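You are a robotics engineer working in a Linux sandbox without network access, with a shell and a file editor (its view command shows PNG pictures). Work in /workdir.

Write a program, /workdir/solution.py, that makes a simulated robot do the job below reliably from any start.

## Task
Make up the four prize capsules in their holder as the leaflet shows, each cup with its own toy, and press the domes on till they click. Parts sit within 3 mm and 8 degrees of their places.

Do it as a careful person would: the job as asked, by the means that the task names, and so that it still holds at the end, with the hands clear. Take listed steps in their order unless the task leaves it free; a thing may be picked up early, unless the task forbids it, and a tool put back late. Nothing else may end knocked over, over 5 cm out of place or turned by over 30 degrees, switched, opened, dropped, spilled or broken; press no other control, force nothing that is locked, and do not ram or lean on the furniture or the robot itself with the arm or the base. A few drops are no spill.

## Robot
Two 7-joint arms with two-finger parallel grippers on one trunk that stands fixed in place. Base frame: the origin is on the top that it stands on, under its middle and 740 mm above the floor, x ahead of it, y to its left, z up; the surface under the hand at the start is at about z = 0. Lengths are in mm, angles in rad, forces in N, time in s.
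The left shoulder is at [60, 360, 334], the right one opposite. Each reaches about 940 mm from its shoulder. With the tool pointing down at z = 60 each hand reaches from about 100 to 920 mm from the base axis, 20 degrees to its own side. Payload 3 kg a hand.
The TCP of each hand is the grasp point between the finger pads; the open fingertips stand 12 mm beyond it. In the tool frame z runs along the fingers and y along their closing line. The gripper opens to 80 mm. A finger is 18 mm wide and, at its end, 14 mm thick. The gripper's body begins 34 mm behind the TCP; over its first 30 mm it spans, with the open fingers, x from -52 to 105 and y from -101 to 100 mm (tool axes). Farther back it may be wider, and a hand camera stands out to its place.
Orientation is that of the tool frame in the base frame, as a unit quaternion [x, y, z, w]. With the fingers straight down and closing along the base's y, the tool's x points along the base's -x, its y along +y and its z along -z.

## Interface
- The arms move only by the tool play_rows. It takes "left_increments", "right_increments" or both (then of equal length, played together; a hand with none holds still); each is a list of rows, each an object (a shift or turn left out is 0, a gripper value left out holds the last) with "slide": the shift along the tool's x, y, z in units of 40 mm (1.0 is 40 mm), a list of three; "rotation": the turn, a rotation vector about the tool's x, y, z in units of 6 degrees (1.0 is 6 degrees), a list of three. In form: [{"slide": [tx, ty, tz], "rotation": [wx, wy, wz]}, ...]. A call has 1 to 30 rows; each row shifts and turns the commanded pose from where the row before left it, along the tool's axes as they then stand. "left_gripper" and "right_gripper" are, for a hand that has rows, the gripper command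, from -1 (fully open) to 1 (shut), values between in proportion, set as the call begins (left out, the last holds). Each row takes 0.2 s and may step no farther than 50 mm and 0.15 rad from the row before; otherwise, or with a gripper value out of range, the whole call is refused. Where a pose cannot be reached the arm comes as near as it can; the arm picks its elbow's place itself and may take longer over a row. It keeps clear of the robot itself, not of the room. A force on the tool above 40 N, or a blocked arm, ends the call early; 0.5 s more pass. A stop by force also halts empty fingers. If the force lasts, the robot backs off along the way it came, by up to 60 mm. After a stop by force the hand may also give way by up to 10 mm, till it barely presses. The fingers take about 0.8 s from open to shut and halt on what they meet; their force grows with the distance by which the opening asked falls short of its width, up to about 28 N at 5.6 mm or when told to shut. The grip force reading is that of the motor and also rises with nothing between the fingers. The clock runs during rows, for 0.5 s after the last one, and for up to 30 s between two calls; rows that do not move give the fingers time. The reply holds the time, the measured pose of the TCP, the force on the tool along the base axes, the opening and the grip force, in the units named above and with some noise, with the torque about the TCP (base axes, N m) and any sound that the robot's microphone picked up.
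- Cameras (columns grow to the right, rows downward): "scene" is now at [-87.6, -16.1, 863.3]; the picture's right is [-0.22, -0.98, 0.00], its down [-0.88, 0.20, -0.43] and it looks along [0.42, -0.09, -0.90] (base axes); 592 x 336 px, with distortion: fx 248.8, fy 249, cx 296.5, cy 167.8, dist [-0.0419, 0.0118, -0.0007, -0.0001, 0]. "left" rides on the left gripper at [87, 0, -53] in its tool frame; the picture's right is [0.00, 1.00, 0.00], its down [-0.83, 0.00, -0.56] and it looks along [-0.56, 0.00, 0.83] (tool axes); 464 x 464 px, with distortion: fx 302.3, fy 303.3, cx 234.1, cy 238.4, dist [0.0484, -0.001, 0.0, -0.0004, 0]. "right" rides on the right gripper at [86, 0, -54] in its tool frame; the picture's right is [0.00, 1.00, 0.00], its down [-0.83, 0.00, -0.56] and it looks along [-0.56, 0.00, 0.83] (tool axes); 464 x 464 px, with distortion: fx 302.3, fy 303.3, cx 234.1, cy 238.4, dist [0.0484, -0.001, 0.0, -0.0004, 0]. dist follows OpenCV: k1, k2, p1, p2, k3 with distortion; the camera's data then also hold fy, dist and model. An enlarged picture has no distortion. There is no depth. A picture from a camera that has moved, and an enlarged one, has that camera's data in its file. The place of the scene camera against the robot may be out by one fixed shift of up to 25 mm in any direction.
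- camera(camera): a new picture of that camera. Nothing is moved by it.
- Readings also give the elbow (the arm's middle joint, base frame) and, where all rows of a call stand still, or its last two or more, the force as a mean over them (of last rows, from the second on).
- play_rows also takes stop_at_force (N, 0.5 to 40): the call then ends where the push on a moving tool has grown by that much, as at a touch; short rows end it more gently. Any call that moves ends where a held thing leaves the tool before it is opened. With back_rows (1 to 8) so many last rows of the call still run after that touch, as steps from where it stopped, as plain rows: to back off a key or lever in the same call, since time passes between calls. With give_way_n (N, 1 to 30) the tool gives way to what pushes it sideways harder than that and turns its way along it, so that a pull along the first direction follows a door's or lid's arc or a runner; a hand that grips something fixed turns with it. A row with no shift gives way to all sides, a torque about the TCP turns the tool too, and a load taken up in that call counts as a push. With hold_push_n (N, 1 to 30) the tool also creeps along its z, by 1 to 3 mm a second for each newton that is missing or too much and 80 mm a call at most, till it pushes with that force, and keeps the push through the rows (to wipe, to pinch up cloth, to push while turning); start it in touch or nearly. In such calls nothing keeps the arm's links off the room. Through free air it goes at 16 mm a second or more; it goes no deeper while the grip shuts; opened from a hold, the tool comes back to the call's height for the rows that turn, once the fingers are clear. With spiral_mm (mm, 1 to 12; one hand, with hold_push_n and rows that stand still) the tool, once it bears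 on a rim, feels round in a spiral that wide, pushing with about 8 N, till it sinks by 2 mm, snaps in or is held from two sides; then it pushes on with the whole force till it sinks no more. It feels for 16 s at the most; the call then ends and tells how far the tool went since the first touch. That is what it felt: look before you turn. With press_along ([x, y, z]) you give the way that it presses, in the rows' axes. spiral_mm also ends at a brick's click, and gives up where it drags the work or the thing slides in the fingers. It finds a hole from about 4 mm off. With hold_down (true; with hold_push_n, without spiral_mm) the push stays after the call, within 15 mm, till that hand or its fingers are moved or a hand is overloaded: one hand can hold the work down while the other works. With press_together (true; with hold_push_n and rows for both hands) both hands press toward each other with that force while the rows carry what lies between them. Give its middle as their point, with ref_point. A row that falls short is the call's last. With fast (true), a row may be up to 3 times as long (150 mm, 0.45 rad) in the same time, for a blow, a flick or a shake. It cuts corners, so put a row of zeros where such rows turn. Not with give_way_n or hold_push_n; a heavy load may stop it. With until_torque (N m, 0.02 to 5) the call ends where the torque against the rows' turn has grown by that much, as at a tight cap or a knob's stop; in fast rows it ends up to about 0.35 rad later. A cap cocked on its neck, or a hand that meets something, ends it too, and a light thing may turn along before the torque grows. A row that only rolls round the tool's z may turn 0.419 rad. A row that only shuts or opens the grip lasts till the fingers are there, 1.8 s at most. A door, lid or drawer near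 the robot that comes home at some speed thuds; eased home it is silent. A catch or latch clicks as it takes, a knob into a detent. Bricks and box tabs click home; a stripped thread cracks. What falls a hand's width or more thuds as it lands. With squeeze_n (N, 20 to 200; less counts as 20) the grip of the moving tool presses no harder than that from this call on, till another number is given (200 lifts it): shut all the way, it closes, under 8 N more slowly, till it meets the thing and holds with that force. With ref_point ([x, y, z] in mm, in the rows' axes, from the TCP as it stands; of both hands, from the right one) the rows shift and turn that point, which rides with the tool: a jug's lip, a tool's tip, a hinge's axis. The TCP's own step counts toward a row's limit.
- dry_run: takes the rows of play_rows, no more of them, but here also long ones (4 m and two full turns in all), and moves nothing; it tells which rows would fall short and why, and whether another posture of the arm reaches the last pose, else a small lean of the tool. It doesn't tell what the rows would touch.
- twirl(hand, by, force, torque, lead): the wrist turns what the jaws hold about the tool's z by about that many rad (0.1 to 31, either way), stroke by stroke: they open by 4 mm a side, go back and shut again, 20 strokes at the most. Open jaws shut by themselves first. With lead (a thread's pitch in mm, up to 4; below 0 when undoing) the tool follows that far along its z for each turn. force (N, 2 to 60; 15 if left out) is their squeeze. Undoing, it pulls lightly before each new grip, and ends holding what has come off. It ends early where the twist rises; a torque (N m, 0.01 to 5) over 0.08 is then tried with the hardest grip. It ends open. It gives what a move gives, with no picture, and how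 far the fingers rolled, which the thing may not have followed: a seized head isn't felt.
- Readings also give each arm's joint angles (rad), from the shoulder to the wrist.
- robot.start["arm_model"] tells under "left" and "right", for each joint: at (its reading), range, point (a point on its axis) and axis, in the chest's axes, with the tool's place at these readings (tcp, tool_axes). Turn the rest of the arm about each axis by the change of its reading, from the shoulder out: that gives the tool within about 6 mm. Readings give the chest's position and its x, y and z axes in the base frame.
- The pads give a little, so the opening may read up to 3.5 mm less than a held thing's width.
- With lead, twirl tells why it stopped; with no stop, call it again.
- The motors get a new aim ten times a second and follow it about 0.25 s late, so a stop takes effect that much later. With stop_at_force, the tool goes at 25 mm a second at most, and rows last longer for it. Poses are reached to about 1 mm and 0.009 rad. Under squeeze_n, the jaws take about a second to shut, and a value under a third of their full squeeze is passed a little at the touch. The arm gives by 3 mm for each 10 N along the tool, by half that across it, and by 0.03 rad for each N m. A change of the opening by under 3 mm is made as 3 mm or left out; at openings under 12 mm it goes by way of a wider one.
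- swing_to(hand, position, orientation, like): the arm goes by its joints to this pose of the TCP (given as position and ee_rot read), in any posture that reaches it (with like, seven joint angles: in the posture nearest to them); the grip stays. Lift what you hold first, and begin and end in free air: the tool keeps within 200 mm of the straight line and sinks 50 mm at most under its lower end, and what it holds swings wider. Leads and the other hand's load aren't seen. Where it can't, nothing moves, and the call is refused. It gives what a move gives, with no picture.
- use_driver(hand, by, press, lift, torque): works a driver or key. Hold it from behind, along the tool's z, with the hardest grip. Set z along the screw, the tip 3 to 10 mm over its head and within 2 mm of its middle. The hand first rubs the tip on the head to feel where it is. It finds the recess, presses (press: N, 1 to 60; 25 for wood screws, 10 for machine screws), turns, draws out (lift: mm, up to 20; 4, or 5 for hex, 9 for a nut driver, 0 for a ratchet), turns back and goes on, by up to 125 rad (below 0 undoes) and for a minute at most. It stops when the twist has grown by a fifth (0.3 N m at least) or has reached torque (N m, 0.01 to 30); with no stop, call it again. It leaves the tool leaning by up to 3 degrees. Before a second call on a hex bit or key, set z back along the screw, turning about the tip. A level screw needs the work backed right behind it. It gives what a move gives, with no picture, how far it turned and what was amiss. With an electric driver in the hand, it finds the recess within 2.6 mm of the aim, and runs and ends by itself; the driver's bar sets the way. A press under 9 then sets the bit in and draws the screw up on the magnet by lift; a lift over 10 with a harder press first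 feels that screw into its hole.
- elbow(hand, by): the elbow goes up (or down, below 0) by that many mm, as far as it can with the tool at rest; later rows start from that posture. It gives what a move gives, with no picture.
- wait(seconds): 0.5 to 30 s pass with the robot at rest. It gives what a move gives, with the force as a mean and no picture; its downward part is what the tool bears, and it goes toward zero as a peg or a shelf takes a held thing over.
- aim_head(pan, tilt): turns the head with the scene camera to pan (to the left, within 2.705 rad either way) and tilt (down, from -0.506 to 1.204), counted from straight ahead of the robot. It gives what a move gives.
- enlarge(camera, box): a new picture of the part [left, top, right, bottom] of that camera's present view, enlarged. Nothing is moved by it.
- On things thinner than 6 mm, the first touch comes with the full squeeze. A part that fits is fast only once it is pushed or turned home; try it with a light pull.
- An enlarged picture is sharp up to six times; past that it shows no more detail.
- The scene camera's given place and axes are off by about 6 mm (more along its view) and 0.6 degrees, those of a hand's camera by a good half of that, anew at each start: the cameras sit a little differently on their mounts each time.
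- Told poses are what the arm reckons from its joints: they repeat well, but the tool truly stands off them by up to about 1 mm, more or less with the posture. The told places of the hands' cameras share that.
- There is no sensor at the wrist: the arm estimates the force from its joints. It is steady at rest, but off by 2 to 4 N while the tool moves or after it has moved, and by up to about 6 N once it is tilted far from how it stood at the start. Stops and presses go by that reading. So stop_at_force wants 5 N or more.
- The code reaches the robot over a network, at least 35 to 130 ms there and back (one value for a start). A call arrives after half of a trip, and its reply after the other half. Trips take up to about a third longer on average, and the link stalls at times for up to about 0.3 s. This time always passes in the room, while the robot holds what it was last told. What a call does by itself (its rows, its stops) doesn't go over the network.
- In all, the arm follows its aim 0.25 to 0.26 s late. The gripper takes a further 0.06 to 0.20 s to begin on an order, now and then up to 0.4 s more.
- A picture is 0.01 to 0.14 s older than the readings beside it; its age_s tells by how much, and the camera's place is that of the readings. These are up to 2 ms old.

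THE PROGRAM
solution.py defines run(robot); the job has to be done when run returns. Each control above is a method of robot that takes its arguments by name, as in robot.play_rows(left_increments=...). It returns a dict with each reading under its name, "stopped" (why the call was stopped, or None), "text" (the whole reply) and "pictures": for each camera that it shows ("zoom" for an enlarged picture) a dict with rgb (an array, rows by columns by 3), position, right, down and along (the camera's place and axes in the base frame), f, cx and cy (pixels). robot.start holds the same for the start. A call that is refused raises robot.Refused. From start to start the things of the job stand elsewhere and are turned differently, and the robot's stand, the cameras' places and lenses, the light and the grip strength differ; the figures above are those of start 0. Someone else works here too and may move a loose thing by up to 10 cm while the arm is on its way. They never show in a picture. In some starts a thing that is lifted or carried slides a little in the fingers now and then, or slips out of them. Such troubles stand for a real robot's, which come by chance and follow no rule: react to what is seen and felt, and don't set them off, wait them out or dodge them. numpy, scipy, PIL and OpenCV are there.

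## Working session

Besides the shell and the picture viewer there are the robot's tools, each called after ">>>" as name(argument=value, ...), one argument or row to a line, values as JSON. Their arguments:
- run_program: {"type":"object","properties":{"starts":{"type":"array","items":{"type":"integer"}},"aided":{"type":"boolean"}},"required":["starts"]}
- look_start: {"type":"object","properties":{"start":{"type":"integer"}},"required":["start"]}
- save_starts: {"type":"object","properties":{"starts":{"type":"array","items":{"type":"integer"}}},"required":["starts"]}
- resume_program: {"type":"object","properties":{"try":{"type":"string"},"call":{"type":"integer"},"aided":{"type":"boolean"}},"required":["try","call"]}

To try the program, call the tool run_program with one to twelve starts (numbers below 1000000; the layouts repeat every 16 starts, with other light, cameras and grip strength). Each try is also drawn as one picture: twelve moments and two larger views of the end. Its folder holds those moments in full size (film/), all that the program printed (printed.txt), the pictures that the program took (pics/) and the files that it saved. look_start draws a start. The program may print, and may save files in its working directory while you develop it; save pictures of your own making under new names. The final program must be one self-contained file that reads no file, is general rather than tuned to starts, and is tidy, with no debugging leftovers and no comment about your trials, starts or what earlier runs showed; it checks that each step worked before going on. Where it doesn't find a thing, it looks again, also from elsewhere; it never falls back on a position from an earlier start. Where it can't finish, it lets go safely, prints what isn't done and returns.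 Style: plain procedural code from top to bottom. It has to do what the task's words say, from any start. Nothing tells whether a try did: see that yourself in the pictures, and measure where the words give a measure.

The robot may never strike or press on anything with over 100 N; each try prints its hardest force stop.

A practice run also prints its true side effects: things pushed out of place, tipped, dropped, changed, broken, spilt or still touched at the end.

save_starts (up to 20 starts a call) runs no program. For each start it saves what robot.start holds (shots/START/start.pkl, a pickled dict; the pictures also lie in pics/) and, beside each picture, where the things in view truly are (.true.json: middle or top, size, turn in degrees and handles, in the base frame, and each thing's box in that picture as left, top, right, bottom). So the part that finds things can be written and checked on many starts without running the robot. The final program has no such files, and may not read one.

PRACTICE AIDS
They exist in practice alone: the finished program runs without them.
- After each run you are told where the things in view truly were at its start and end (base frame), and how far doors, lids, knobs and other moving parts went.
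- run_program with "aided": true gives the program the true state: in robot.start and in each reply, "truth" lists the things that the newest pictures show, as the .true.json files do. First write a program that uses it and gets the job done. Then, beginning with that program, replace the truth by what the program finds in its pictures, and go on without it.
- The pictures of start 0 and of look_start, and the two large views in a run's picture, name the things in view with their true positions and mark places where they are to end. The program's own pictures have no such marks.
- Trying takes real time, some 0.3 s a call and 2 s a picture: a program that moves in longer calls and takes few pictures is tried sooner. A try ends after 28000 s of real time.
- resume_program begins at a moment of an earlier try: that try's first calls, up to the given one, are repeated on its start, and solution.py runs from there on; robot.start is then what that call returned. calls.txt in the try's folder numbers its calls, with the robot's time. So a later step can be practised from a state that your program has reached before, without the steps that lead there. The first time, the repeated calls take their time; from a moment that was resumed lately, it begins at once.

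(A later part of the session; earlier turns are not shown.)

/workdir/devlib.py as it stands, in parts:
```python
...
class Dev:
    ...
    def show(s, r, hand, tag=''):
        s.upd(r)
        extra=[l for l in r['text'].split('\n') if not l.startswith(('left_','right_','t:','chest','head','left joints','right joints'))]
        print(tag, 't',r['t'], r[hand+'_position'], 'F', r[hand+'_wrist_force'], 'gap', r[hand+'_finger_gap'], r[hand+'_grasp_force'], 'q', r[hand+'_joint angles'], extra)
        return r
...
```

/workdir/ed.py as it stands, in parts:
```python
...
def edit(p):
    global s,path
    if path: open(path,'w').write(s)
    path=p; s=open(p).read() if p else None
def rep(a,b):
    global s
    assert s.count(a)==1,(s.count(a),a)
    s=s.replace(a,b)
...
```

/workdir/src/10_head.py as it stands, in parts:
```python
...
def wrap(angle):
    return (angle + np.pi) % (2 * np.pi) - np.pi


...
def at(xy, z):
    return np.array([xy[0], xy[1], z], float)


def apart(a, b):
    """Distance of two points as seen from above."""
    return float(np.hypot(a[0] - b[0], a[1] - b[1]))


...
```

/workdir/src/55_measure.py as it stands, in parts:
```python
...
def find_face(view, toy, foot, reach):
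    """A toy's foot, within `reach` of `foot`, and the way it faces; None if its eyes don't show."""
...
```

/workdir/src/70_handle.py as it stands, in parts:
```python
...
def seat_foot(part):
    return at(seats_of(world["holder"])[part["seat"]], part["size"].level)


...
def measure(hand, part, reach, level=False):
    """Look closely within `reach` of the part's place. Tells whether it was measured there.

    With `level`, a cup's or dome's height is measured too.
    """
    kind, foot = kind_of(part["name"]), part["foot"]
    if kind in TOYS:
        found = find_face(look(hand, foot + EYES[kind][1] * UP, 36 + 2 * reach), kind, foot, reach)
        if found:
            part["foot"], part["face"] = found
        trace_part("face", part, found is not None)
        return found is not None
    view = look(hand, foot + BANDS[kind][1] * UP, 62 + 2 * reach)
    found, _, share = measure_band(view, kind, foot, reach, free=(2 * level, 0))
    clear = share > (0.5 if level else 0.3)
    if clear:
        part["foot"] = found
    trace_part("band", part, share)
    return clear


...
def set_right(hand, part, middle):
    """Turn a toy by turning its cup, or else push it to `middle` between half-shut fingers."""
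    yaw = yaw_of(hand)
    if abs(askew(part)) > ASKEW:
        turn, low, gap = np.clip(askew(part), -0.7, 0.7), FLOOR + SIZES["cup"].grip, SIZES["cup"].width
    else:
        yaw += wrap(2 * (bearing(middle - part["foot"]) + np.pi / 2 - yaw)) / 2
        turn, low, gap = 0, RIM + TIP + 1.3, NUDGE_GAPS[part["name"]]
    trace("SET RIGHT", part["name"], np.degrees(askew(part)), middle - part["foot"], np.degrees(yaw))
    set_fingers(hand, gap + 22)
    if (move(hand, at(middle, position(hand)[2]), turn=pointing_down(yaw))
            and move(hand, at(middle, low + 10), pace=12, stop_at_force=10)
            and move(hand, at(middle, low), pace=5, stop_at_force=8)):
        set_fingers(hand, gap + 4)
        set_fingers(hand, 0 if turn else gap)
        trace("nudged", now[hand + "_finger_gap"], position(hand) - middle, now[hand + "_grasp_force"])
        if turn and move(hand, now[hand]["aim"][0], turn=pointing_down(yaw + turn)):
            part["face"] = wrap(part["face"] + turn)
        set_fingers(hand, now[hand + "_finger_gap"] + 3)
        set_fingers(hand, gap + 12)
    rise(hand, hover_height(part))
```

```bash
cd /workdir && cat src/80_job.py src/60_survey.py src/dev_trace.py
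```

```text
# ---------------------------------------------------------------- the job

def sits_right(part, middle):
    """Whether a cup or toy may be left as it is. With each correction, a little more is allowed."""
    trace("sits", part["name"], part["foot"] - middle, np.degrees(askew(part)))
    return apart(part["foot"], middle) < OFF + 0.25 * min(part["corrections"], 4) and abs(askew(part)) < ASKEW


def try_to_put_in(part):
    """One go at a part. Tells whether it sits right now. Its place is cleared if it has to be found anew."""
    name = part["name"]
    toppled = name in TOYS and part["failed"] and stand_up(part)
    plan = None if toppled else come_over(part)
    if not plan:
        part["foot"] = None
        return False
    pick, drops = plan
    hand = pick["hand"]
    if name != "dome" and apart(part["foot"], seat_foot(part)) < 12:
        middle = place_for(hand, part)
        if sits_right(part, middle):
            return True
        part["corrections"] += 1
        if name in TOYS:
            set_right(hand, part, middle)
            return False
    hold = take_up(part, pick)
    if not hold:
        look_over_table()
        return False
    if not carry(hand, part, drops):
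        trace_part("LOST", part, (now["stopped"], now[hand + "_finger_gap"], position(hand)))
        part["failed"].append(pick["yaw"])
        fell_at_seat = not holds(hand, part) and apart(position(hand), seat_foot(part)) < 40
        put_aside(hand, part, 0)
        part.update(foot=seat_foot(part) if fell_at_seat else None, face=None)
        return False
    set_down(hand, part, hold)
    if name == "dome":
        return press_home(hand, part)
    return measure(hand, part, 6) and sits_right(part, place_for(hand, part))


def put_in(name, seat):
    """Fetch a part and put it in its place, over again till it sits right."""
    part = {"name": name, "size": SIZES[kind_of(name)], "seat": seat, "foot": None, "face": None,
            "failed": [], "shunned": [], "corrections": 0}
    for _ in range(14):
        if part["foot"] is None:
            spot = min(whereabouts(name, part["shunned"]), key=lambda place: apart(place, seat_foot(part)))
            part.update(foot=at(spot, 0), face=None)
        trace("=====", name, seat, part["foot"])
        if try_to_put_in(part):
            return
    raise Stuck("it doesn't get into its place")


def empty_hands():
    """Lower whatever a hand still holds till it touches, and let it go."""
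    for hand in HANDS:
        if now[hand]["load"]:
            move(hand, at(position(hand), now[hand]["load"]), pace=5, stop_at_force=8)
            set_fingers(hand, 70)
            now[hand]["load"] = 0.0
            rise(hand, 130)


def make_up_capsules():
    """All cups, then all toys, then all domes. A part that is stuck is tried again after the others."""
    wanted, reasons = [[cup, toy, "dome"] for cup, toy in zip(world["cups"], world["toys"])], {}
    for count in (3, 3, 2, 2, 1, 1, 3, 2, 1):
        for seat, names in enumerate(wanted):
            if len(names) == count:
                try:
                    put_in(names[0], seat)
                    world["placed"].append(names.pop(0))
                except (Stuck, now["robot"].Refused) as reason:
                    trace("NOTE stuck", names[0], reason)
                    reasons[seat] = reason
                    empty_hands()
    for seat, names in enumerate(wanted):
        if names:
            print(f"Not done: capsule {seat + 1} from the left lacks its {', '.join(names)}. The {names[0]}: {reasons[seat]}.")


def run(robot):
    now.update(robot.start, robot=robot, clicks=0)
    world.update(loose=[], placed=[], tops=[BANDS["seat"][1]] * 4)
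    read_arm_models(robot.start)
    for hand in HANDS:
        take_aim_from_readings(hand)
        note_mount(hand, robot.start["pictures"][hand])
        rise(hand, 390)
    try:
        clear_the_view()
        views = survey()
        settle_cameras(views)
        note_parts(find_parts(views, (310, 0), (320, 760)))
        search_by_hand(lambda: len(world["loose"]) >= 12)
        trace("loose", world["loose"])
        make_up_capsules()
    except (Stuck, robot.Refused) as reason:
        print(f"Nothing is done: {reason}.")
    clear_the_view()


# ---------------------------------------------------------------- getting to know the table

def posts_around(spot):
    """The holder's plate, and all loose parts and seats but those at `spot`, as upright cylinders."""
    posts = [(*place, *SIZES[kind_of(name)][:2]) for name, place in world["loose"]]
    posts += [(*seat, 32 if top < 40 else 27, top) for seat, top in zip(seats_of(world["holder"]), world["tops"])]
    plate = [(*(world["holder"][:2] + along * heading(world["holder"][2] + np.pi / 2)), 38, FLOOR + 2)
             for along in range(-160, 161, 40)]
    return [post for post in posts if apart(post, spot) > 20] + plate


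def pillars():
    """The arms' stands and the mast, as upright cylinders."""
    return [(*shoulder(hand)[:2], 103, 400) for hand in HANDS] + [(0, 0, 40, 900)]


def skyline():
    """What a travelling hand has to pass over."""
    if "holder" not in world:
        return [(0, 0, 1e4, 280)]
    return [(0, 0, 1e4, 36)] + [(*seat, 36, top) for seat, top in zip(seats_of(world["holder"]), world["tops"])]


def clear_the_view():
    """Lift both hands and park them at their own sides."""
    for hand in sorted(HANDS, key=lambda hand: position(hand)[2]):
        park(hand, -0.38 * np.sign(shoulder(hand)[1]))


def head_views():
    """The whole table from the head, and its six parts enlarged."""
    return [look("scene")] + [look("scene", np.array([x, y, 0]), 560) for x in (450, 150) for y in (480, -480, 0)]


def note_parts(found):
    """Keep the loose parts that were seen clearly."""
    for score, name, place in found:
        if score > 0.55 and (name == "dome" or name not in world["placed"]):
            world["loose"] = [(known, spot) for known, spot in world["loose"]
                              if apart(spot, place) > 22 and (known != name or name == "dome")] + [(name, place)]


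def forget(spot):
    world["loose"] = [(name, place) for name, place in world["loose"] if apart(place, spot) > 22]


def survey():
    """Find the holder and read the leaflet. Gives the head camera's views."""
    for pan, tilt in ((0, 1.1), (0.3, 1.0), (-0.3, 1.0), (0, 1.2)):
        call("aim_head", pan=pan, tilt=tilt)
        now["head view"] = view_of(call("camera", camera="scene")["pictures"]["scene"], "scene")
        views = head_views()
        holder = find_holder(views, (340, 0), (180, 540))
        leaflet = holder is not None and find_leaflet(views, holder)
        plan = leaflet and read_leaflet(leaflet)
        if plan:
            world.update(holder=holder, leaflet=leaflet, cups=plan[0], toys=plan[1])
            return views
    raise Stuck("the holder and its leaflet can't be made out")


def calibrate(hand):
    """Correct the hand's camera by views of the empty holder from three sides. Gives the holder."""
    holder = world["holder"]
    ways = ways_to(hand, holder[:2], 100, 220, holder[2] + np.radians([0, -70, 70]), 80, [])
    families = [[way for way in ways if np.allclose(way["posture"][:6], first["posture"][:6])] for first in ways]
    for family in sorted(families, key=lambda family: sum(way["cost"] - 20 for way in family))[:6]:
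        way = min(family, key=lambda way: abs(way["yaw"] - holder[2]))
        found = find_holder([look(hand)], holder[:2], (90, 220)) if take_way(way) else None
        if found is None or not move(hand, at(found, 100)):
            continue
        views = []
        for way in sorted(family, key=lambda way: way["yaw"]):
            if swing(hand, rolled_to(hand, [joints(hand)], way["yaw"])[0], at(found, 100), pointing_down(way["yaw"])):
                views.append(look(hand))
        if len(views) > 1:
            found = fit_camera(hand, views, found, np.array([4, 4, 7, 0.006, 0.006, 0.006, 10, 10, 0.05]))
            trace("calibrated", hand, len(views), found, 1, world[hand + " fix"] * [1, 1, 1, 57, 57, 57])
            if found is not None:
                return found
            del world[hand + " fix"]
    raise Stuck(f"the {hand} hand's camera can't make out the holder")


def settle_cameras(views):
    """Calibrate the hands' cameras, and bring the head camera's views in line with theirs."""
    from_head = world["holder"]
    for hand in sorted(HANDS, key=lambda hand: -apart(shoulder(hand), from_head)):
        holder = calibrate(hand)
        world["scene fix"] = np.append(at(holder - from_head, 0) @ views[0]["told"][1], np.zeros(3))
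        fit_camera("scene", views[1:], holder, np.array([20, 20, 20, 1e-4, 1e-4, 1e-4, 0.01, 0.01, 0.02]))
        trace("scene fix", camera_pose(views[0])[0] - views[0]["told"][0])
        world.update(holder=holder, leaflet=find_leaflet(views, holder) or world["leaflet"])


def viewing_ways(spot, back, height):
    """Ways for a hand to look at `spot` from any side, standing so far back and so high."""
    return [way for hand in HANDS for yaw in TURNS[::2, None]
            for way in ways_to(hand, spot[:2] - back * heading(yaw[0]), height, height, yaw, 80, [])]


def search_by_hand(enough):
    """Look at one part of the table after another, behind the shoulders first, till `enough` is found."""
    for ahead, aside in ((100, 180), (150, -190), (370, 90), (-60, 250), (380, -230), (340, 330)):
        for hand in HANDS[::-1]:
            if enough():
                return
            spot = shoulder(hand)[:2] + [ahead, aside * np.sign(shoulder(hand)[1])]
            way = take_nearest(viewing_ways(spot, 110, 240))
            if way:
                note_parts(find_parts([look(way["hand"])], spot, (210, 210)))
                trace("searched", spot, len(world["loose"]))


def look_over_table():
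    """Bring the list of loose parts up to date with the head camera."""
    clear_the_view()
    note_parts(find_parts(head_views(), (310, 0), (320, 760)))


def whereabouts(name, shunned):
    """Where loose parts of that name lie, but for the `shunned` spots. If none is known, all cameras look for one."""
    def known():
        return [place for loose, place in world["loose"]
                if loose == name and all(apart(place, spot) > 22 for spot in shunned)]

    if not known():
        look_over_table()
        search_by_hand(known)
    if not known():
        raise Stuck("no arm can get to it" if shunned else "it can't be found")
    return known()


np.set_printoptions(precision=2, suppress=True, linewidth=200, legacy="1.25")
LOG = open("trace.txt", "w")


def trace(*a):
    print(f"[{now.get('t', 0):.0f}]", *[round(float(x), 2) if isinstance(x, (float, np.floating)) else x for x in a], file=LOG, flush=True)


def true_of(name, foot):
    words = name.split()
    things = [t for t in now.get("truth", []) if all(w in t["name"] for w in words)]
    return min(things, key=lambda t: apart(t["centre"], foot), default=None)


def trace_part(tag, part, extra):
    t = true_of(part["name"], part["foot"])
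    more = ""
    if t:
        more = f"| err {part['foot'] - at(t['centre'], t['foot_top_z'][0])} tilt {t['tilt']}"
        if part["face"] is not None:
            more += f" yaw err {np.degrees(wrap(part['face'] - np.radians(t['yaw'] - 90))):.1f}"
    trace(tag, part["name"], part["foot"], part["face"] and round(np.degrees(part["face"]), 1), extra, more)


def trace_seat(seat):
    spot = seats_of(world["holder"])[seat]
    trace("TRUE", [(t["name"].split()[-1], np.array(t["centre"]) - at(spot, 0), t["yaw"], t["tilt"]) for t in now.get("truth", []) if apart(t["centre"], spot) < 25])


import copy
import pickle
import sys
LOOKS = open("looks.pkl", "wb")
plain_look = look


def look(camera, point=None, width=None):
    view = plain_look(camera, point, width)
    frame = sys._getframe(1)
    pickle.dump({"camera": camera, "told": view["told"], "point": point, "width": width, "by": frame.f_code.co_name, "from": frame.f_back.f_code.co_name,
                 "part": strip(frame.f_locals.get("part")), "world": copy.deepcopy(world),
                 "now": {k: strip(v) for k, v in now.items() if k not in ("robot", "arm_model", "text", "pictures")}}, LOOKS)
    LOOKS.flush()
    return view


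def strip(v):
    return {k: strip(x) for k, x in v.items() if k != "rgb"} if isinstance(v, dict) else tuple(v) if isinstance(v, Size) else v


def restore(robot, run):
    import glob
    with open(glob.glob(f"/workdir/runs/{run}*/looks.pkl")[0], "rb") as h:
        while True:
            l = pickle.load(h)
            if l["now"]["t"] >= robot.start["t"] - 0.25: break
    world.update(l["world"]); now.update(l["now"])
    if "left" not in now:
        s = pickle.load(open("/workdir/shots/0/start.pkl", "rb")); now.update(s); read_arm_models(s)
        for hand in HANDS: note_mount(hand, s["pictures"][hand])
    now.update(robot.start, robot=robot)
    for hand in HANDS: now[hand].setdefault("aim", (position(hand), orientation(hand)))
    trace("restored", l["now"]["t"], robot.start["t"], l["by"], l["part"])
    return l["part"] and dict(l["part"], size=SIZES[kind_of(l["part"]["name"])])
```

```bash
cd /workdir && cat src/40_see.py src/50_find.py src/55_measure.py
```

```text
# ---------------------------------------------------------------- pictures

def view_of(picture, camera):
    """A picture with its camera's told place and axes (right, down, along as columns)."""
    left, _, right = np.linalg.svd(np.column_stack([picture["right"], picture["down"], picture["along"]]))
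    return {"camera": camera, "rgb": picture["rgb"].astype(np.float32), "f": picture["f"],
            "centre": np.array([picture["cx"], picture["cy"]]), "size": np.array(picture["rgb"].shape[1::-1]),
            "told": (np.array(picture["position"], float), left @ right)}


def note_mount(hand, picture):
    """Keep a hand camera's data, with its place and axes in the tool's frame."""
    view, tool = view_of(picture, hand), orientation(hand).as_matrix()
    now[hand]["mount"] = dict(view, told=((view["told"][0] - position(hand)) @ tool, tool.T @ view["told"][1]))


def standing(camera):
    """A camera's data as it stands now. A hand's camera is placed by the hand's own pose."""
    if camera == "scene":
        return now["head view"]
    view, tool = now[camera]["mount"], orientation(camera).as_matrix()
    return dict(view, told=(position(camera) + tool @ view["told"][0], tool @ view["told"][1]))


def look(camera, point=None, width=None):
    """A new picture without distortion: all that the camera sees, or so many mm of it round a point."""
    view = standing(camera)
    size = view["size"]
    middle = half = size / 2
    if point is not None:
        place, axes = camera_pose(view)
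        half = half * np.clip(width * view["f"] / ((point - place) @ axes[:, 2]) / size[0], 1 / 6, 1)
        middle = np.clip(project(view, point), half, size - half)
    picture = call("enlarge", camera=camera, box=[round(edge) for edge in (*(middle - half), *(middle + half))])
    return dict(view_of(picture["pictures"]["zoom"], camera), told=standing(camera)["told"])


def camera_pose(view):
    """The camera's place and axes, with the correction found for its mount."""
    (place, axes), fix = view["told"], world.get(view["camera"] + " fix", np.zeros(6))
    return place + axes @ fix[:3], axes @ Rotation.from_rotvec(fix[3:]).as_matrix()


def project(view, points):
    place, axes = camera_pose(view)
    local = (points - place) @ axes
    return view["centre"] + view["f"] * local[..., :2] / np.maximum(local[..., 2:], 1e-3)


def unproject(view, pixels, z):
    """Where the rays through these pixels meet the level z."""
    place, axes = camera_pose(view)
    flat = (np.asarray(pixels, float) - view["centre"]) / view["f"]
    rays = np.concatenate([flat, np.ones(flat.shape[:-1] + (1,))], -1) @ axes.T
    return place + rays * ((z - place[2]) / rays[..., 2])[..., None]


def sample(view, points, image=None):
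    """The picture's values at these points (rows by columns by 3); NaN outside it."""
    pixels = project(view, points).astype(np.float32)
    return cv2.remap(view["rgb"] if image is None else image, pixels[..., 0], pixels[..., 1], cv2.INTER_LINEAR,
                     borderValue=(np.nan,) * 3)


def level_grid(middle, half_size, step, z):
    """Points of a level patch, laid out as the robot sees them: x up the rows, y to the left."""
    xs, ys = (middle[k] - step * np.arange(-round(half_size[k] / step), round(half_size[k] / step) + 1) for k in (0, 1))
    return np.stack(np.broadcast_arrays(xs[:, None], ys, z), -1)


def against_table(patch, step):
    """A level patch with its light evened out, so that the bare table has its own colour all over."""
    logs = np.log(patch + 4)
    coarse = np.nan_to_num(logs[::4, ::4])
    seen, blue = coarse[..., 0] > 0, coarse[..., 2] - coarse[..., 0]
    usual = np.median(coarse[seen & (np.abs(blue - np.percentile(blue[seen], 88)) < 0.08)], 0)
    ground = usual
    for reach in (0.4, 0.25, 0.12):
        bare = (np.ptp(coarse - ground, axis=2) < 0.12) & (np.abs(coarse - ground).max(2) < reach)
        total = cv2.GaussianBlur(np.dstack([(coarse - usual) * bare[..., None], bare]).astype(np.float32), (0, 0), 12 / step)
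        ground = usual + total[..., :3] / (total[..., 3:] + 0.01)
    return np.exp(logs - cv2.resize(ground, patch.shape[1::-1])) * TABLE


def hue_saturation_value(rgb):
    hsv = cv2.cvtColor(np.nan_to_num(rgb).astype(np.float32), cv2.COLOR_RGB2HSV)
    return hsv[..., 0], hsv[..., 1], hsv[..., 2]


def likeness(name, rgb):
    """From 0 to 1: how well each pixel of a balanced picture has the colour of that cup or toy."""
    hue, saturation, value = hue_saturation_value(rgb)
    if name == "cat":
        return np.clip((0.22 - saturation) / 0.06, 0, 1) * np.clip((value - 150) / 30, 0, 1)
    middle, spread = HUES[name]
    least = 0.36 if name == "blue cup" else 0.22
    off = np.abs((hue - middle + 180) % 360 - 180) / spread
    return np.clip(2.5 - 2 * off, 0, 1) * np.clip((saturation - least) / 0.1, 0, 1)


def ring_mean(image, inner, outer, step, sector=None):
    """The mean of a level patch over a ring, or a sixth of it, round each of its points."""
    size = int(outer / step) + 1
    x, y = np.mgrid[-size:size + 1, -size:size + 1] * step
    radius = np.hypot(x, y)
    kernel = np.clip((outer - radius) / step + 0.5, 0, 1) - (inner > 0) * np.clip((inner - radius) / step + 0.5, 0, 1)
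    if sector is not None:
        kernel *= np.abs(wrap(np.arctan2(y, x) - sector * np.pi / 3)) < np.pi / 6
    return cv2.filter2D(image.astype(np.float32), -1, kernel / kernel.sum(), borderType=cv2.BORDER_CONSTANT)


def peak(score):
    return np.unravel_index(np.argmax(score), score.shape)


def mosaic(views, grid, step):
    """The views' pictures of a level patch, joined and balanced."""
    joined = np.full(grid.shape, np.nan, np.float32)
    for view in views:
        patch = sample(view, grid)
        joined = np.where(np.isnan(patch), joined, patch)
    return against_table(joined, step)

# ---------------------------------------------------------------- finding things

def seats_of(holder):
    """The middles of the four seats, from the robot's left to its right."""
    return holder[:2] + np.outer([1.5, 0.5, -0.5, -1.5], PITCH * heading(holder[2] + np.pi / 2))


def find_holder(views, middle, half_size):
    """The holder's place and turn as these views show it, by its four pale rings; or None.

    A camera that is nearer or farther than told shows the row of rings to another scale.
    """
    step = 1.5
    grid = level_grid(middle, half_size, step, BANDS["seat"][1])
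    patch = mosaic(views, grid, step)
    _, saturation, value = hue_saturation_value(patch)
    grey = ring_mean((saturation < 0.14) & (value > 110), 0, 33, step)
    votes = ring_mean(value, 27.5, 32, step) - (ring_mean(value, 22, 26, step) + ring_mean(value, 33, 36, step)) / 2
    votes = np.clip(votes, 0, 40) * np.clip(2 * grey - 1, 0, 1)
    best = (3.0, None)
    for turn, scale in product(np.radians(np.arange(-20, 21)), np.arange(0.92, 1.09, 0.02)):
        shifted = [cv2.warpAffine(votes, np.array([[1, 0, y / step], [0, 1, x / step]]), votes.shape[::-1])
                   for x, y in scale * seats_of(np.array([0, 0, turn]))]
        score = (np.mean(shifted, 0) + np.min(shifted, 0)) / 2
        if score.max() > best[0]:
            best = (score.max(), np.append(grid[peak(score)][:2], turn))
    trace("holder", best)
    return best[1]


def find_leaflet(views, holder):
    """The middle of the leaflet's lower edge, and the ways across and up its sheet; or None."""
    step = 2.0
    grid = level_grid(holder[:2] + [215, 0], (135, 400), step, 0.0)
    _, saturation, value = hue_saturation_value(mosaic(views, grid, step))
    paper = ndimage.binary_opening((saturation < 0.2) & (value > 135), iterations=1)
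    paper = ndimage.binary_opening(ndimage.binary_fill_holes(ndimage.binary_closing(paper, iterations=2)), iterations=9)
    labels, count = ndimage.label(paper)
    if not count:
        return None
    sheet = grid[labels == np.argmax(np.bincount(labels.ravel())[1:]) + 1][:, :2]
    turns = np.radians(np.arange(-30, 30.1, 0.25))
    depths = sheet @ heading(turns)
    turn = turns[np.argmax((depths < np.percentile(depths, 0.3, axis=0) + 8).sum(0))]
    back, across = heading(turn), heading(turn - np.pi / 2)
    edge = np.percentile(sheet @ back, 0.3)
    width = (sheet @ across)[sheet @ back < edge + 25]
    trace("leaflet width", np.ptp(width))
    if abs(np.ptp(width) - SHEET[0]) > 60:
        return None
    foot = edge * back + (width.min() + width.max()) / 2 * across
    return at(foot, 0), at(across, 0), at(np.sin(SHEET_LEAN) * back, np.cos(SHEET_LEAN))


def read_leaflet(leaflet):
    """The cup and the toy for each seat, from the leaflet's view from above; or None."""
    foot, across, upward = leaflet
    middle, step, pitch = foot + 135 * across + 66 * upward, 0.5, 27.1
    rights, ups = np.meshgrid(np.arange(-72, 72, step), np.arange(35, -35, -step))
    patch = sample(look("scene", middle, 170), middle + rights[..., None] * across + ups[..., None] * upward)
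    value = np.nan_to_num(patch).max(2)
    patch = 300 * (np.nan_to_num(patch) / np.median(patch[value > np.percentile(value, 60)], 0)) ** 1.7

    def at_the_seats(image):
        return np.array([np.roll(image, round((1.5 - seat) * pitch / step), 1) for seat in range(4)])

    row, column = peak(at_the_seats(ring_mean(np.minimum(hue_saturation_value(patch)[1], 0.4), 0, 9, step)).sum(0))
    plan = []
    for names, inner, outer in ((CUPS, 5, 7.5), (TOYS, 0, 3)):
        scores = np.array([at_the_seats(ring_mean(likeness(name, patch), inner, outer, step))[:, row, column]
                           for name in names]).T
        seats, chosen = linear_sum_assignment(scores, maximize=True)
        trace("leaflet", scores[seats, chosen], np.sort(scores, None)[-5])
        if np.sort(scores[seats, chosen])[1] < 0.15:
            return None
        plan.append([names[index] for index in chosen])
    return plan


def open_table(grid, eye):
    """The points through which `eye` sees the table, and not the holder, the leaflet or the robot's feet."""
    def passing(level):
        return (grid + (eye - grid) * (level - grid[..., 2:]) / (eye[2] - grid[..., 2:]))[..., :2]

    holder, (foot, across, _) = world["holder"], world["leaflet"]
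    clear = ((grid - foot) @ np.cross(UP, across) < -15) | (np.abs((grid - foot) @ across) > SHEET[0] / 2 + 45)
    for level in (0, FLOOR):
        clear &= (np.abs((passing(level) - holder[:2]) @ heading(holder[2] + np.array([0, np.pi / 2]))) > [39, 186]).any(2)
        for spot, radius in ((shoulder("left"), 105), (shoulder("right"), 105), (np.zeros(2), 60)):
            clear &= np.linalg.norm(passing(level) - spot[:2], axis=2) > radius
    for seat, top in zip(seats_of(holder), world["tops"]):
        for level in np.linspace(20, top, 4):
            clear &= np.linalg.norm(passing(level) - seat, axis=2) > 36
    return clear


def dome_scores(patch, step):
    """How much less blue than its surroundings on all sides the table is within a dome's width."""
    change = np.nan_to_num(np.log(patch / TABLE), nan=9)
    plain = ndimage.binary_erosion((np.abs(change).max(2) < 0.4) & (np.ptp(change, axis=2) < 0.2), iterations=2)
    paler = np.clip(change[..., 0] - change[..., 2], -0.02, 0.12) * plain
    share = ring_mean(plain, 0, 20, step)
    inside = ring_mean(paler, 0, 20, step) / np.maximum(share, 0.75)
    shares = np.array([ring_mean(plain, 32, 42, step, sector) for sector in range(6)])
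    around = np.array([ring_mean(paler, 32, 42, step, sector) for sector in range(6)]) / np.maximum(shares, 0.1)
    around = np.sort(np.where(shares > 0.4, around, 0), axis=0)[-2:].mean(0)
    return (inside - around) * ((shares > 0.6).sum(0) >= 3) * (share > 0.6)


def find_parts(views, middle, half_size):
    """The loose parts that these views show: (score, name, place) for each."""
    step = 1.5
    grid = level_grid(middle, half_size, step, 15.0)
    patch = mosaic(views, grid, step)
    clear = open_table(grid, camera_pose(views[0])[0])
    hue, saturation, _ = hue_saturation_value(patch)
    table = (np.abs(hue - 204) < 16) & (saturation > 0.13) & (saturation < 0.36)
    found = []
    for name in CUPS + TOYS:
        radius = 26 if name in CUPS else 12
        like = likeness(name, patch)
        score = ring_mean(like, 0, radius, step) - ring_mean(like * (0.7 + 0.8 * clear), radius + 9, radius + 17, step)
        score *= clear * np.clip(ring_mean(table, radius + 9, radius + 20, step) / 0.2 - 1.5, 0, 1)
        found.append((score.max(), name, grid[peak(score)][:2]))
    score = 13 * dome_scores(patch, step) * clear
    for _ in range(6):
        spot = grid[peak(score)][:2]
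        found.append((score.max(), "dome", spot))
        score[np.linalg.norm(grid[..., :2] - spot, axis=2) < 48] = 0
    return found

# ---------------------------------------------------------------- measuring things

def band_outline(view, kind, foot, lean=(0, 0), squash=0.0):
    """The edges of a band in a picture: their pixels, and the directions in which it gets brighter.

    A grip narrows the band's radius across the camera's line of sight by `squash`.
    """
    radius, height, half_width, half_height, sides = BANDS[kind]
    axes = camera_pose(view)[1]
    tipped = (Rotation.from_rotvec([*lean, 0]) * Rotation.from_euler("z", bearing(axes[:, 0]) + np.pi / 2)).as_matrix()
    circle = heading(np.linspace(0, 2 * np.pi, 72, endpoint=False)).T
    outward = circle @ tipped[:, :2].T
    points = foot + (circle * [radius, radius - squash]) @ tipped[:, :2].T + height * tipped[:, 2]
    middle, wider, higher = project(view, points + np.array([0 * outward, outward, 0 * outward + tipped[:, 2]]))
    normal = (np.roll(middle, 1, 0) - np.roll(middle, -1, 0)) @ [[0, 1], [-1, 0]]
    normal *= (np.sign(((wider - middle) * normal).sum(1)) / np.linalg.norm(normal, axis=1))[:, None]
    half = (half_width * np.abs(((wider - middle) * normal).sum(1))
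            + half_height * np.abs(((higher - middle) * normal).sum(1)))[:, None]
    return np.vstack([middle + side * half * normal for side in sides]), np.vstack([-side * normal for side in sides])


def brightness(view):
    if "brightness" not in view:
        view["brightness"] = cv2.GaussianBlur(40 * np.log(view["rgb"] @ np.float32([0.45, 0.4, 0.15]) + 25), (0, 0), 0.9)
    return view["brightness"]


def edges_near(view, pixels, normals, window):
    """How far along each normal the nearest clear rise in brightness lies; NaN where there is none."""
    steps = np.arange(-window - 1, window + 1.01, 0.25)
    line = pixels[:, None] + steps[:, None] * normals[:, None]
    rise = 4 * np.gradient(ndimage.map_coordinates(brightness(view), [line[..., 1], line[..., 0]], order=1,
                                                   cval=np.nan), axis=1)
    rise = np.nan_to_num(rise) * np.isfinite(rise).all(1)[:, None]
    best = (np.sqrt(np.maximum(rise, 0)) * (1 - 0.4 * (steps / (window + 1)) ** 2)).argmax(1)
    top = rise[np.arange(len(rise)), best]
    weight = np.maximum(rise - 0.6 * top[:, None], 0) * (np.abs(steps - steps[best][:, None]) <= 1.5)
    return np.where((top > 0.5) & (np.abs(steps[best]) <= window), weight @ steps / (weight.sum(1) + 1e-9), np.nan)


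def fit_outlines(outlines, start, leeway, windows):
    """Fit the numbers that `outlines` turns into (view, pixels, normals) to the pictures' edges.

    Gives them, and the share of the outlines' points that lie on an edge.
    """
    numbers, leeway = np.array(start, float), np.array(leeway, float)
    for window in windows:
        drawn = outlines(numbers)
        pixels, normals = (np.vstack([outline[k] for outline in drawn]) for k in (1, 2))
        offsets = np.concatenate([edges_near(*outline, window) for outline in drawn])
        seen = np.isfinite(offsets)
        slopes = np.array([((np.vstack([outline[1] for outline in outlines(numbers + nudge / 20)]) - pixels) * normals).sum(1)
                           for nudge in np.diag(leeway)]).T[seen] * 20
        misses, drift = offsets[seen], (numbers - start) / leeway
        for _ in range(8):
            weighted = slopes.T / (1 + (misses / max(0.5, window / 4)) ** 2)
            step = np.linalg.solve(weighted @ slopes + np.eye(len(numbers)), weighted @ offsets[seen] - drift)
            misses = offsets[seen] - slopes @ step
        numbers = numbers + step * leeway
    inside = ((pixels > 3) & (pixels < drawn[0][0]["size"] - 4)).all(1)
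    return numbers, (np.abs(misses) < 1).sum() / max(inside.sum(), len(inside) / 3)


def band_votes(view, kind, foot, reach):
    """Where, within `reach` of `foot` and at its height, the picture shows such a band best."""
    radius, height, half_width, half_height, sides = BANDS[kind]
    step, size = 0.5, int((radius + 5) / 0.5)
    grid = level_grid(foot, [reach + size * step] * 2, step, foot[2] + height)
    slopes = np.nan_to_num(np.gradient(cv2.GaussianBlur(sample(view, grid, brightness(view)), (0, 0), 0.8)))
    slopes /= np.maximum(np.hypot(*slopes), 1.5)
    offsets = np.mgrid[-size:size + 1, -size:size + 1] * step
    distance = np.hypot(*offsets) + 1e-9
    weight = sum(-side * np.exp(-((distance - radius - side * (half_width + half_height / 2)) / 0.5) ** 2) for side in sides)
    votes = sum(cv2.matchTemplate(slope.astype(np.float32), (weight * offset / distance).astype(np.float32), cv2.TM_CCORR)
                for slope, offset in zip(slopes, offsets)) / np.abs(weight).sum()
    return votes.max(), at(grid[size:, size:][peak(votes)], foot[2])


def measure_band(view, kind, foot, reach, free=(0, 0), squash=0.0):
    """A band's foot, its lean, and the share of it that shows there.

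    It is sought within `reach` of `foot`. `free` gives the leeway of its height and of its lean,
    and `squash` by how much a grip has narrowed its radius.
    """
    start = band_votes(view, kind, foot, reach)[1]
    numbers, share = fit_outlines(lambda trial: [(view, *band_outline(view, kind, trial[:3], trial[3:], squash))],
                                  [*start, 0, 0], np.array([3, 3, free[0], free[1], free[1]]) + 1e-5, (6, 4, 2.5, 2))
    return numbers[:3], numbers[3:], share


def dark_spots(view, middle):
    """The pixels of the small black spots near a point, and how faint each is against what lies round it."""
    scale = view["f"] / np.linalg.norm(middle - camera_pose(view)[0])
    value = cv2.GaussianBlur(view["rgb"].max(2), (0, 0), 0.15 * scale)
    size = 2 * int(2.4 * scale) + 1
    around = cv2.morphologyEx(value, cv2.MORPH_CLOSE, cv2.getStructuringElement(cv2.MORPH_ELLIPSE, (size, size)))
    depth = np.maximum(0.62 - value / (around + 1), 0) * (around > 60)
    labels, count = ndimage.label(depth > 0)
    indices = np.arange(1, count + 1)
    areas = ndimage.sum(depth > 0, labels, indices) / scale ** 2
    kept = indices[(areas > 0.7) & (areas < 11) & (ndimage.maximum(depth, labels, indices) > 0.1)] if count else []
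    spots = np.array(ndimage.center_of_mass(np.minimum(depth, 0.1), labels, kept)).reshape(-1, 2)
    circle = heading(np.arange(16) * np.pi / 8)[:, None]
    inner, outer = (ndimage.map_coordinates(value, spots.T[..., None] + radius * scale * circle, order=1, mode="nearest")
                    for radius in (0.5, 2.1))
    return spots[:, ::-1], np.maximum(0, inner.mean(1) / (np.sort(outer)[:, 3] + 1) - 0.4) / 0.45


def find_face(view, toy, foot, reach):
    """A toy's foot, within `reach` of `foot`, and the way it faces; None if its eyes don't show."""
    half, height, ahead = EYES[toy]
    pixels, faint = dark_spots(view, foot + height * UP)
    spots, best = unproject(view, pixels, foot[2] + height)[:, :2], (1.0, None)
    for pair in map(list, permutations(range(len(spots)), 2)):
        right_eye, left_eye = spots[pair]
        face = bearing(left_eye - right_eye) - np.pi / 2
        middle = (left_eye + right_eye) / 2 - ahead * heading(face)
        doubt = np.linalg.norm([(apart(left_eye, right_eye) / 2 / half - 1) / 0.15, apart(middle, foot) / reach,
                                faint[pair].max()])
        if doubt < best[0]:
            best = (doubt, (at(middle, foot[2]), wrap(face)))
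    return best[1]


def toy_outline(view, spot):
    """The camera's place, and how far the toy at `spot` reaches in each direction on a level; NaN where it is hidden."""
    step, eye = 0.75, camera_pose(view)[0]
    grid = level_grid(spot, (75, 75), step, 14.0)
    tint = np.ptp(np.log(mosaic([view], grid, step) / TABLE), axis=2)
    distance = np.linalg.norm(grid[..., :2] - spot[:2], axis=2)
    shown = open_table(grid, eye) & np.isfinite(tint) & (distance < 42)
    labels = ndimage.label(ndimage.binary_opening(shown & (tint > 0.22), iterations=2))[0]
    inner = labels[(distance < 12) & (labels > 0)]
    if not len(inner):
        return eye, TURNS * np.nan
    toy = labels == np.bincount(inner).argmax()
    reaches, cut_off = grid[toy][:, :2] @ heading(TURNS), ndimage.binary_dilation(~shown, iterations=3)[toy]
    return eye, np.where(cut_off[reaches.argmax(0)], np.nan, reaches.max(0))


def toy_body(toy, tilt, toward):
    """Points round a toy, from its middle, with its head tipped by `tilt` to the bearing `toward`."""
    heights = np.linspace(-0.5, 0.5, 6) * SIZES[toy].height
    points = [at(radius * way, height) for radius, height in zip(PROFILES[toy], heights) for way in heading(TURNS).T]
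    return Rotation.from_euler("yz", [tilt, toward]).apply(points)


def fit_toy(toy, outlines, spot, tilt=0.0, toward=0.0):
    """Fit a toy that stands or lies on the table to its outlines. Gives the misfit, and x, y, tilt and bearing."""
    def misses(trial):
        body = toy_body(toy, trial[2] * bool(tilt), trial[3])
        body += at(trial, -body[:, 2].min())
        casts = [eye + (body - eye) * (14 - eye[2]) / (body[:, 2:] - eye[2]) for eye, _ in outlines]
        gaps = np.array([(cast[:, :2] @ heading(TURNS)).max(0) - reach for cast, (_, reach) in zip(casts, outlines)])
        return np.append(gaps[np.isfinite(gaps)], (trial - start) * [0.05, 0.05, 12, 1])

    start = np.array([*spot[:2], tilt, toward])
    fit = least_squares(misses, start, x_scale=[1, 1, 0.1, 0.1], loss="soft_l1", max_nfev=20)
    return fit.cost / len(fit.fun), fit.x


def fit_camera(camera, views, holder, leeway):
    """Correct a camera's mount from its views of the empty seats. Gives the holder, or None if it doesn't fit."""
    def rims(trial):
        world[camera + " fix"] = trial[:6]
        return np.array([project(view, at(seat, BANDS["seat"][1])) for view in views for seat in seats_of(trial[6:])])

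    def outlines(trial):
        world[camera + " fix"] = trial[:6]
        return [(view, *band_outline(view, "seat", at(seat, 0))) for view in views for seat in seats_of(trial[6:])]

    start = np.append(world.get(camera + " fix", np.zeros(6)), holder)
    votes = [max(((view, *band_votes(view, "seat", at(seat, level), 18)) for level in range(-16, 17, 4)),
                 key=lambda vote: vote[1]) for view in views for seat in seats_of(holder)]
    pixels = np.array([project(view, foot + BANDS["seat"][1] * UP) for view, _, foot in votes])
    clear = np.array([vote for _, vote, _ in votes]) > 0.3
    trace("votes", np.round([vote for _, vote, _ in votes], 2))
    start = least_squares(lambda trial: np.append((rims(trial) - pixels)[clear], (trial - start) / leeway),
                          start, x_scale=leeway, loss="soft_l1").x
    numbers, share = fit_outlines(outlines, start, leeway, (4, 3, 2, 1.5))
    world[camera + " fix"] = numbers[:6]
    trace("fit", share)
    return numbers[6:] if share > 0.6 and clear.reshape(-1, 4).any(0).all() else None
```

```bash
cd /workdir && cat e25.py sm.py dv.py ed.py; ls runs | tail -40
```

```text
plain_carry, plain_put_in, DONE, RNG = carry, try_to_put_in, set(), []
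RATE = 0.55


def carry(hand, part, drops):
    if not RNG:
        RNG.append(np.random.default_rng(int(abs(world["holder"][0] * 1e6)) % 100000))
    rng, key = RNG[0], (part["name"], part["seat"])
    fresh = key not in DONE
    DONE.add(key)
    if not fresh or rng.random() > RATE:
        return plain_carry(hand, part, drops)
    source = position(hand)
    if not plain_carry(hand, part, drops):
        return False
    end = position(hand)
    way = at(heading(bearing(source - end)), 0)
    d = max(0, rng.uniform(-20, 100))
    move(hand, end + way * d)
    here = position(hand)
    rows = rows_between(now[hand]["aim"], (here - way * min(d, 40), now[hand]["aim"][1]), rng.uniform(10, 35))
    call("play_rows", **{hand + "_increments": rows + [{}] * 4, hand + "_gripper": 1 - (now[hand + "_finger_gap"] + (7 if part["name"] == "dome" else 3.5)) / 40})
    take_aim_from_readings(hand)
    set_fingers(hand, 0)
    call("wait", seconds=1.5)
    look("scene")
    seen = list(now.get("truth", []))
    look(hand)
    now["truth"] = seen + list(now.get("truth", []))
    t = true_of(part["name"], here)
    trace("DROP", part["name"], part["seat"], (here - seat_foot(part)).round(), "->", t and (np.array(t["centre"]) - at(seat_foot(part), 0)).round(), t and t["tilt"])
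    return False


def try_to_put_in(part):
    part["goes"] = part.get("goes", 0) + 1
    if part["goes"] > 6:
        raise Stuck("dev limit")
    return plain_put_in(part)
import sys,glob,re
import numpy as np
for r in sorted(sum([glob.glob(f'runs/{a}*') for a in sys.argv[1:]],[])):
    print('##',r, open(r+'/printed.txt').read()[-150:].strip())
    last=None; out=[]; errs=[]
    for l in open(r+'/trace.txt'):
        l=l.rstrip(); w=l.split('] ',1)[1] if '] ' in l else l
        nums=lambda s:[float(x) for x in re.findall(r'-?\d+\.?\d*(?:e-?\d+)?',s)]
        if w.startswith('====='):
            k=w.split('[')[0]
            pass
            last=k
        elif re.match(r'STOPPED|refused|LOST|POSE|STAND|SET RIGHT|route None|NOTE',w): out.append(re.sub(r'stopped in row|; the commanded.*|the force on the tool changed by as much as was asked| it found no way.*','',l)[:130]+'  <'+(last or '')[6:]+'>')
        elif w.startswith('BRING'): out.append(l)
        elif w.startswith('held ['):
            n=nums(w)
            if max(map(abs,n[:3]))>1.2 or (len(n)>3 and abs(n[3])>4): out.append(l[:150]+'  <'+last[6:]+'>')
        elif w.startswith('held (3, 0.1)'):
            n=nums(w)[3:]
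            if max(map(abs,n[:3]))>1.5 or max(map(abs,n[3:5]))>1.5 or n[-1]<0.5: out.append(l[:150]+'  <'+last[6:]+'>')
        elif w.startswith('TRUE'):
            t=re.findall(r"\('(\w+)', array\(\[(.*?)\]\), (.*?), (.*?)\)",w)
            errs.append(' '.join('%s %.1f'%(a[:3],np.hypot(*nums(b)[:2]))+('/%d'%(float(c)+90) if a not in('cup','dome') else '')+(' z%d'%nums(b)[2] if a=='dome' and nums(b)[2]!=50 else '')+(' tilt'+d if d!='0' else '') for a,b,c,d in t))
        elif w.startswith('loose'):
            n=w.count('array')
            if n!=12: out.append(l[:12]+' %d'%n)
        elif w.startswith('capsule False'): out.append(l[:30])
        elif w.startswith('calibrated') and nums(w)[4]<0.8: out.append(l[:150])
    print('\n'.join(o[:170] for o in (out if len(out)<16 else out[:14]+['... %d more'%(len(out)-14)]))); print(' | '.join(errs), l.split(' ')[0])
import json,glob,pickle,sys,time,re
exec(''.join(open(f).read() for f in sorted(glob.glob('/workdir/src/[0-8]*.py'))))
np.set_printoptions(precision=2,suppress=True,linewidth=170)
def trace(*a): print(*a)
def load_pic(f):
    p=json.load(open(f[:-4]+'.json')); p['rgb']=cv2.imread(f)[...,::-1].copy(); return p
def save(name,ims,cols=None,sc=1):
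    cols=cols or len(ims); h=max(i.shape[0] for i in ims); w=max(i.shape[1] for i in ims)
    W=np.zeros((h*((len(ims)+cols-1)//cols),w*cols,3),np.uint8)
    for k,i in enumerate(ims):
        if i.ndim==2: i=np.dstack([i]*3)
        W[(k//cols)*h:(k//cols)*h+i.shape[0],(k%cols)*w:(k%cols)*w+i.shape[1]]=np.clip(i,0,255)
    if sc!=1: W=cv2.resize(W,None,fx=sc,fy=sc,interpolation=cv2.INTER_AREA if sc<1 else cv2.INTER_CUBIC)
    cv2.imwrite(name,W[...,::-1])
def truth0(i): return json.load(open(f'/workdir/shots/{i%16}/pics/000_scene.true.json'))['things']
def looks(run):
    """All looks of a run, with their views."""
    fs=sorted(glob.glob(f'{run}/pics/*_zoom.png'),key=lambda f:int(f.split('/')[-1].split('_')[0])); out=[]
    with open(f'{run}/looks.pkl','rb') as h:
        while True:
            try: out.append(pickle.load(h))
            except EOFError: break
    if len(fs)>len(out): fs=fs[len(fs)-len(out):]
    for l,f in zip(out,fs): l['file']=f; l['run']=run
    return [l for l in out if 'file' in l]
def enter(l):
    world.clear(); world.update(l['world']); now.update(l['now'])
    if 'left' not in now: read_arm_models(pickle.load(open('/workdir/shots/0/start.pkl','rb')))
    v=view_of(load_pic(l['file']),l['camera']); v['told']=l.get('told',v['told']); return v
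def true_of(name, foot):
    things = [t for t in now.get("truth", []) if all(w in t["name"] for w in name.split())]
    return min(things, key=lambda t: apart(t["centre"], foot), default=None)
path=None; s=None
def edit(p):
    global s,path
    if path: open(path,'w').write(s)
    path=p; s=open(p).read() if p else None
def rep(a,b):
    global s
    assert s.count(a)==1,(s.count(a),a)
    s=s.replace(a,b)
def cut(a,b,new):
    """replace from marker a up to (not including) marker b (None = end)"""
    global s
    i=s.index(a); j=len(s) if b is None else s.index(b,i+1)
    s=s[:i]+new+s[j:]
import atexit; 
046_start3
047_start16
047_start20
047_start21
047_start24
047_start25
047_start30
047_start31
047_start35
048_start17
048_start18
048_start22
048_start23
048_start26
048_start27
048_start28
048_start29
048_start32
048_start36
048_start37
048_start40
049_start26
049_start33
049_start34
049_start38
049_start39
049_start41
049_start42
049_start43
049_start44
049_start45
049_start46
049_start47
050_start23
051_start18
051_start22
051_start27
051_start28
051_start29
051_start42
```

```bash
cd /workdir && cat > p.py <<'E'
from ed import *
edit('src/55_measure.py')
rep('''def find_face(view, toy, foot, reach):
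    """A toy's foot, within `reach` of `foot`, and the way it faces; None if its eyes don't show."""
''','''def find_face(view, toy, foot, reach, faced):
    """A toy's foot, within `reach` of `foot`, and the way it faces; None if its eyes don't show.

    `faced` is the way it faced before, if that is known: it tells its left eye from its right.
    """
''')
rep('''        if doubt < best[0]:
            best = (doubt, (at(middle''','''        if doubt < best[0] and (faced is None or np.cos(face - faced) > 0):
            best = (doubt, (at(middle''')
edit('src/70_handle.py')
rep('''36 + 2 * reach), kind, foot, reach)''','''36 + 2 * reach), kind, foot, reach, part["face"])''')
rep('''            part["face"] = wrap(part["face"] + turn)
''','''            part["face"] = wrap(part["face"] + turn)
        if not turn:
            part["foot"] = at(middle, part["size"].level)
''')
edit('src/80_job.py')
rep('''    if name != "dome" and apart(part["foot"], seat_foot(part)) < 12:''','''    if name != "dome" and part["foot"][2] > 6:''')
edit(None)
E
python3 p.py; grep -n "NOTE no way" -B8 runs/051_start42/trace.txt | cut -c1-220 | head -40
```

```text
117-[187] route 2
118-[189] swing left [439. 229. 255.] [ 0.95 -0.18 -0.64  2.4  -0.    1.22  0.27] [ 0.92 -0.17 -0.61  2.4   0.    1.22  0.27] None
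119-[191] swing left [ 340. -150.   82.] [ 1.07  0.49 -0.    2.1   0.    0.55  0.54] [ 1.06  0.49  0.01  2.1  -0.01  0.55  0.56] None
120-[191] band purple cup [ 340.32 -149.81   12.  ] None 0.28 | err [ 63.32 -45.81  12.  ] tilt 0
121-[191] route 2
122-[193] swing left [427. 220. 258.] [ 0.74 -0.2  -0.4   2.44 -0.    1.2   0.28] [ 0.7  -0.2  -0.35  2.44  0.    1.2   0.27] None
123-[195] swing left [514. 589. 425.] [ 0.38 -0.25 -0.83  2.02  0.    1.29  0.  ] [ 0.38 -0.25 -0.83  2.02  0.    1.29  0.  ] None
124-[195] ===== purple cup 3 [ 278.5 -105.     0. ]
125:[195] NOTE no way [ 278.5 -105.     0. ]
```

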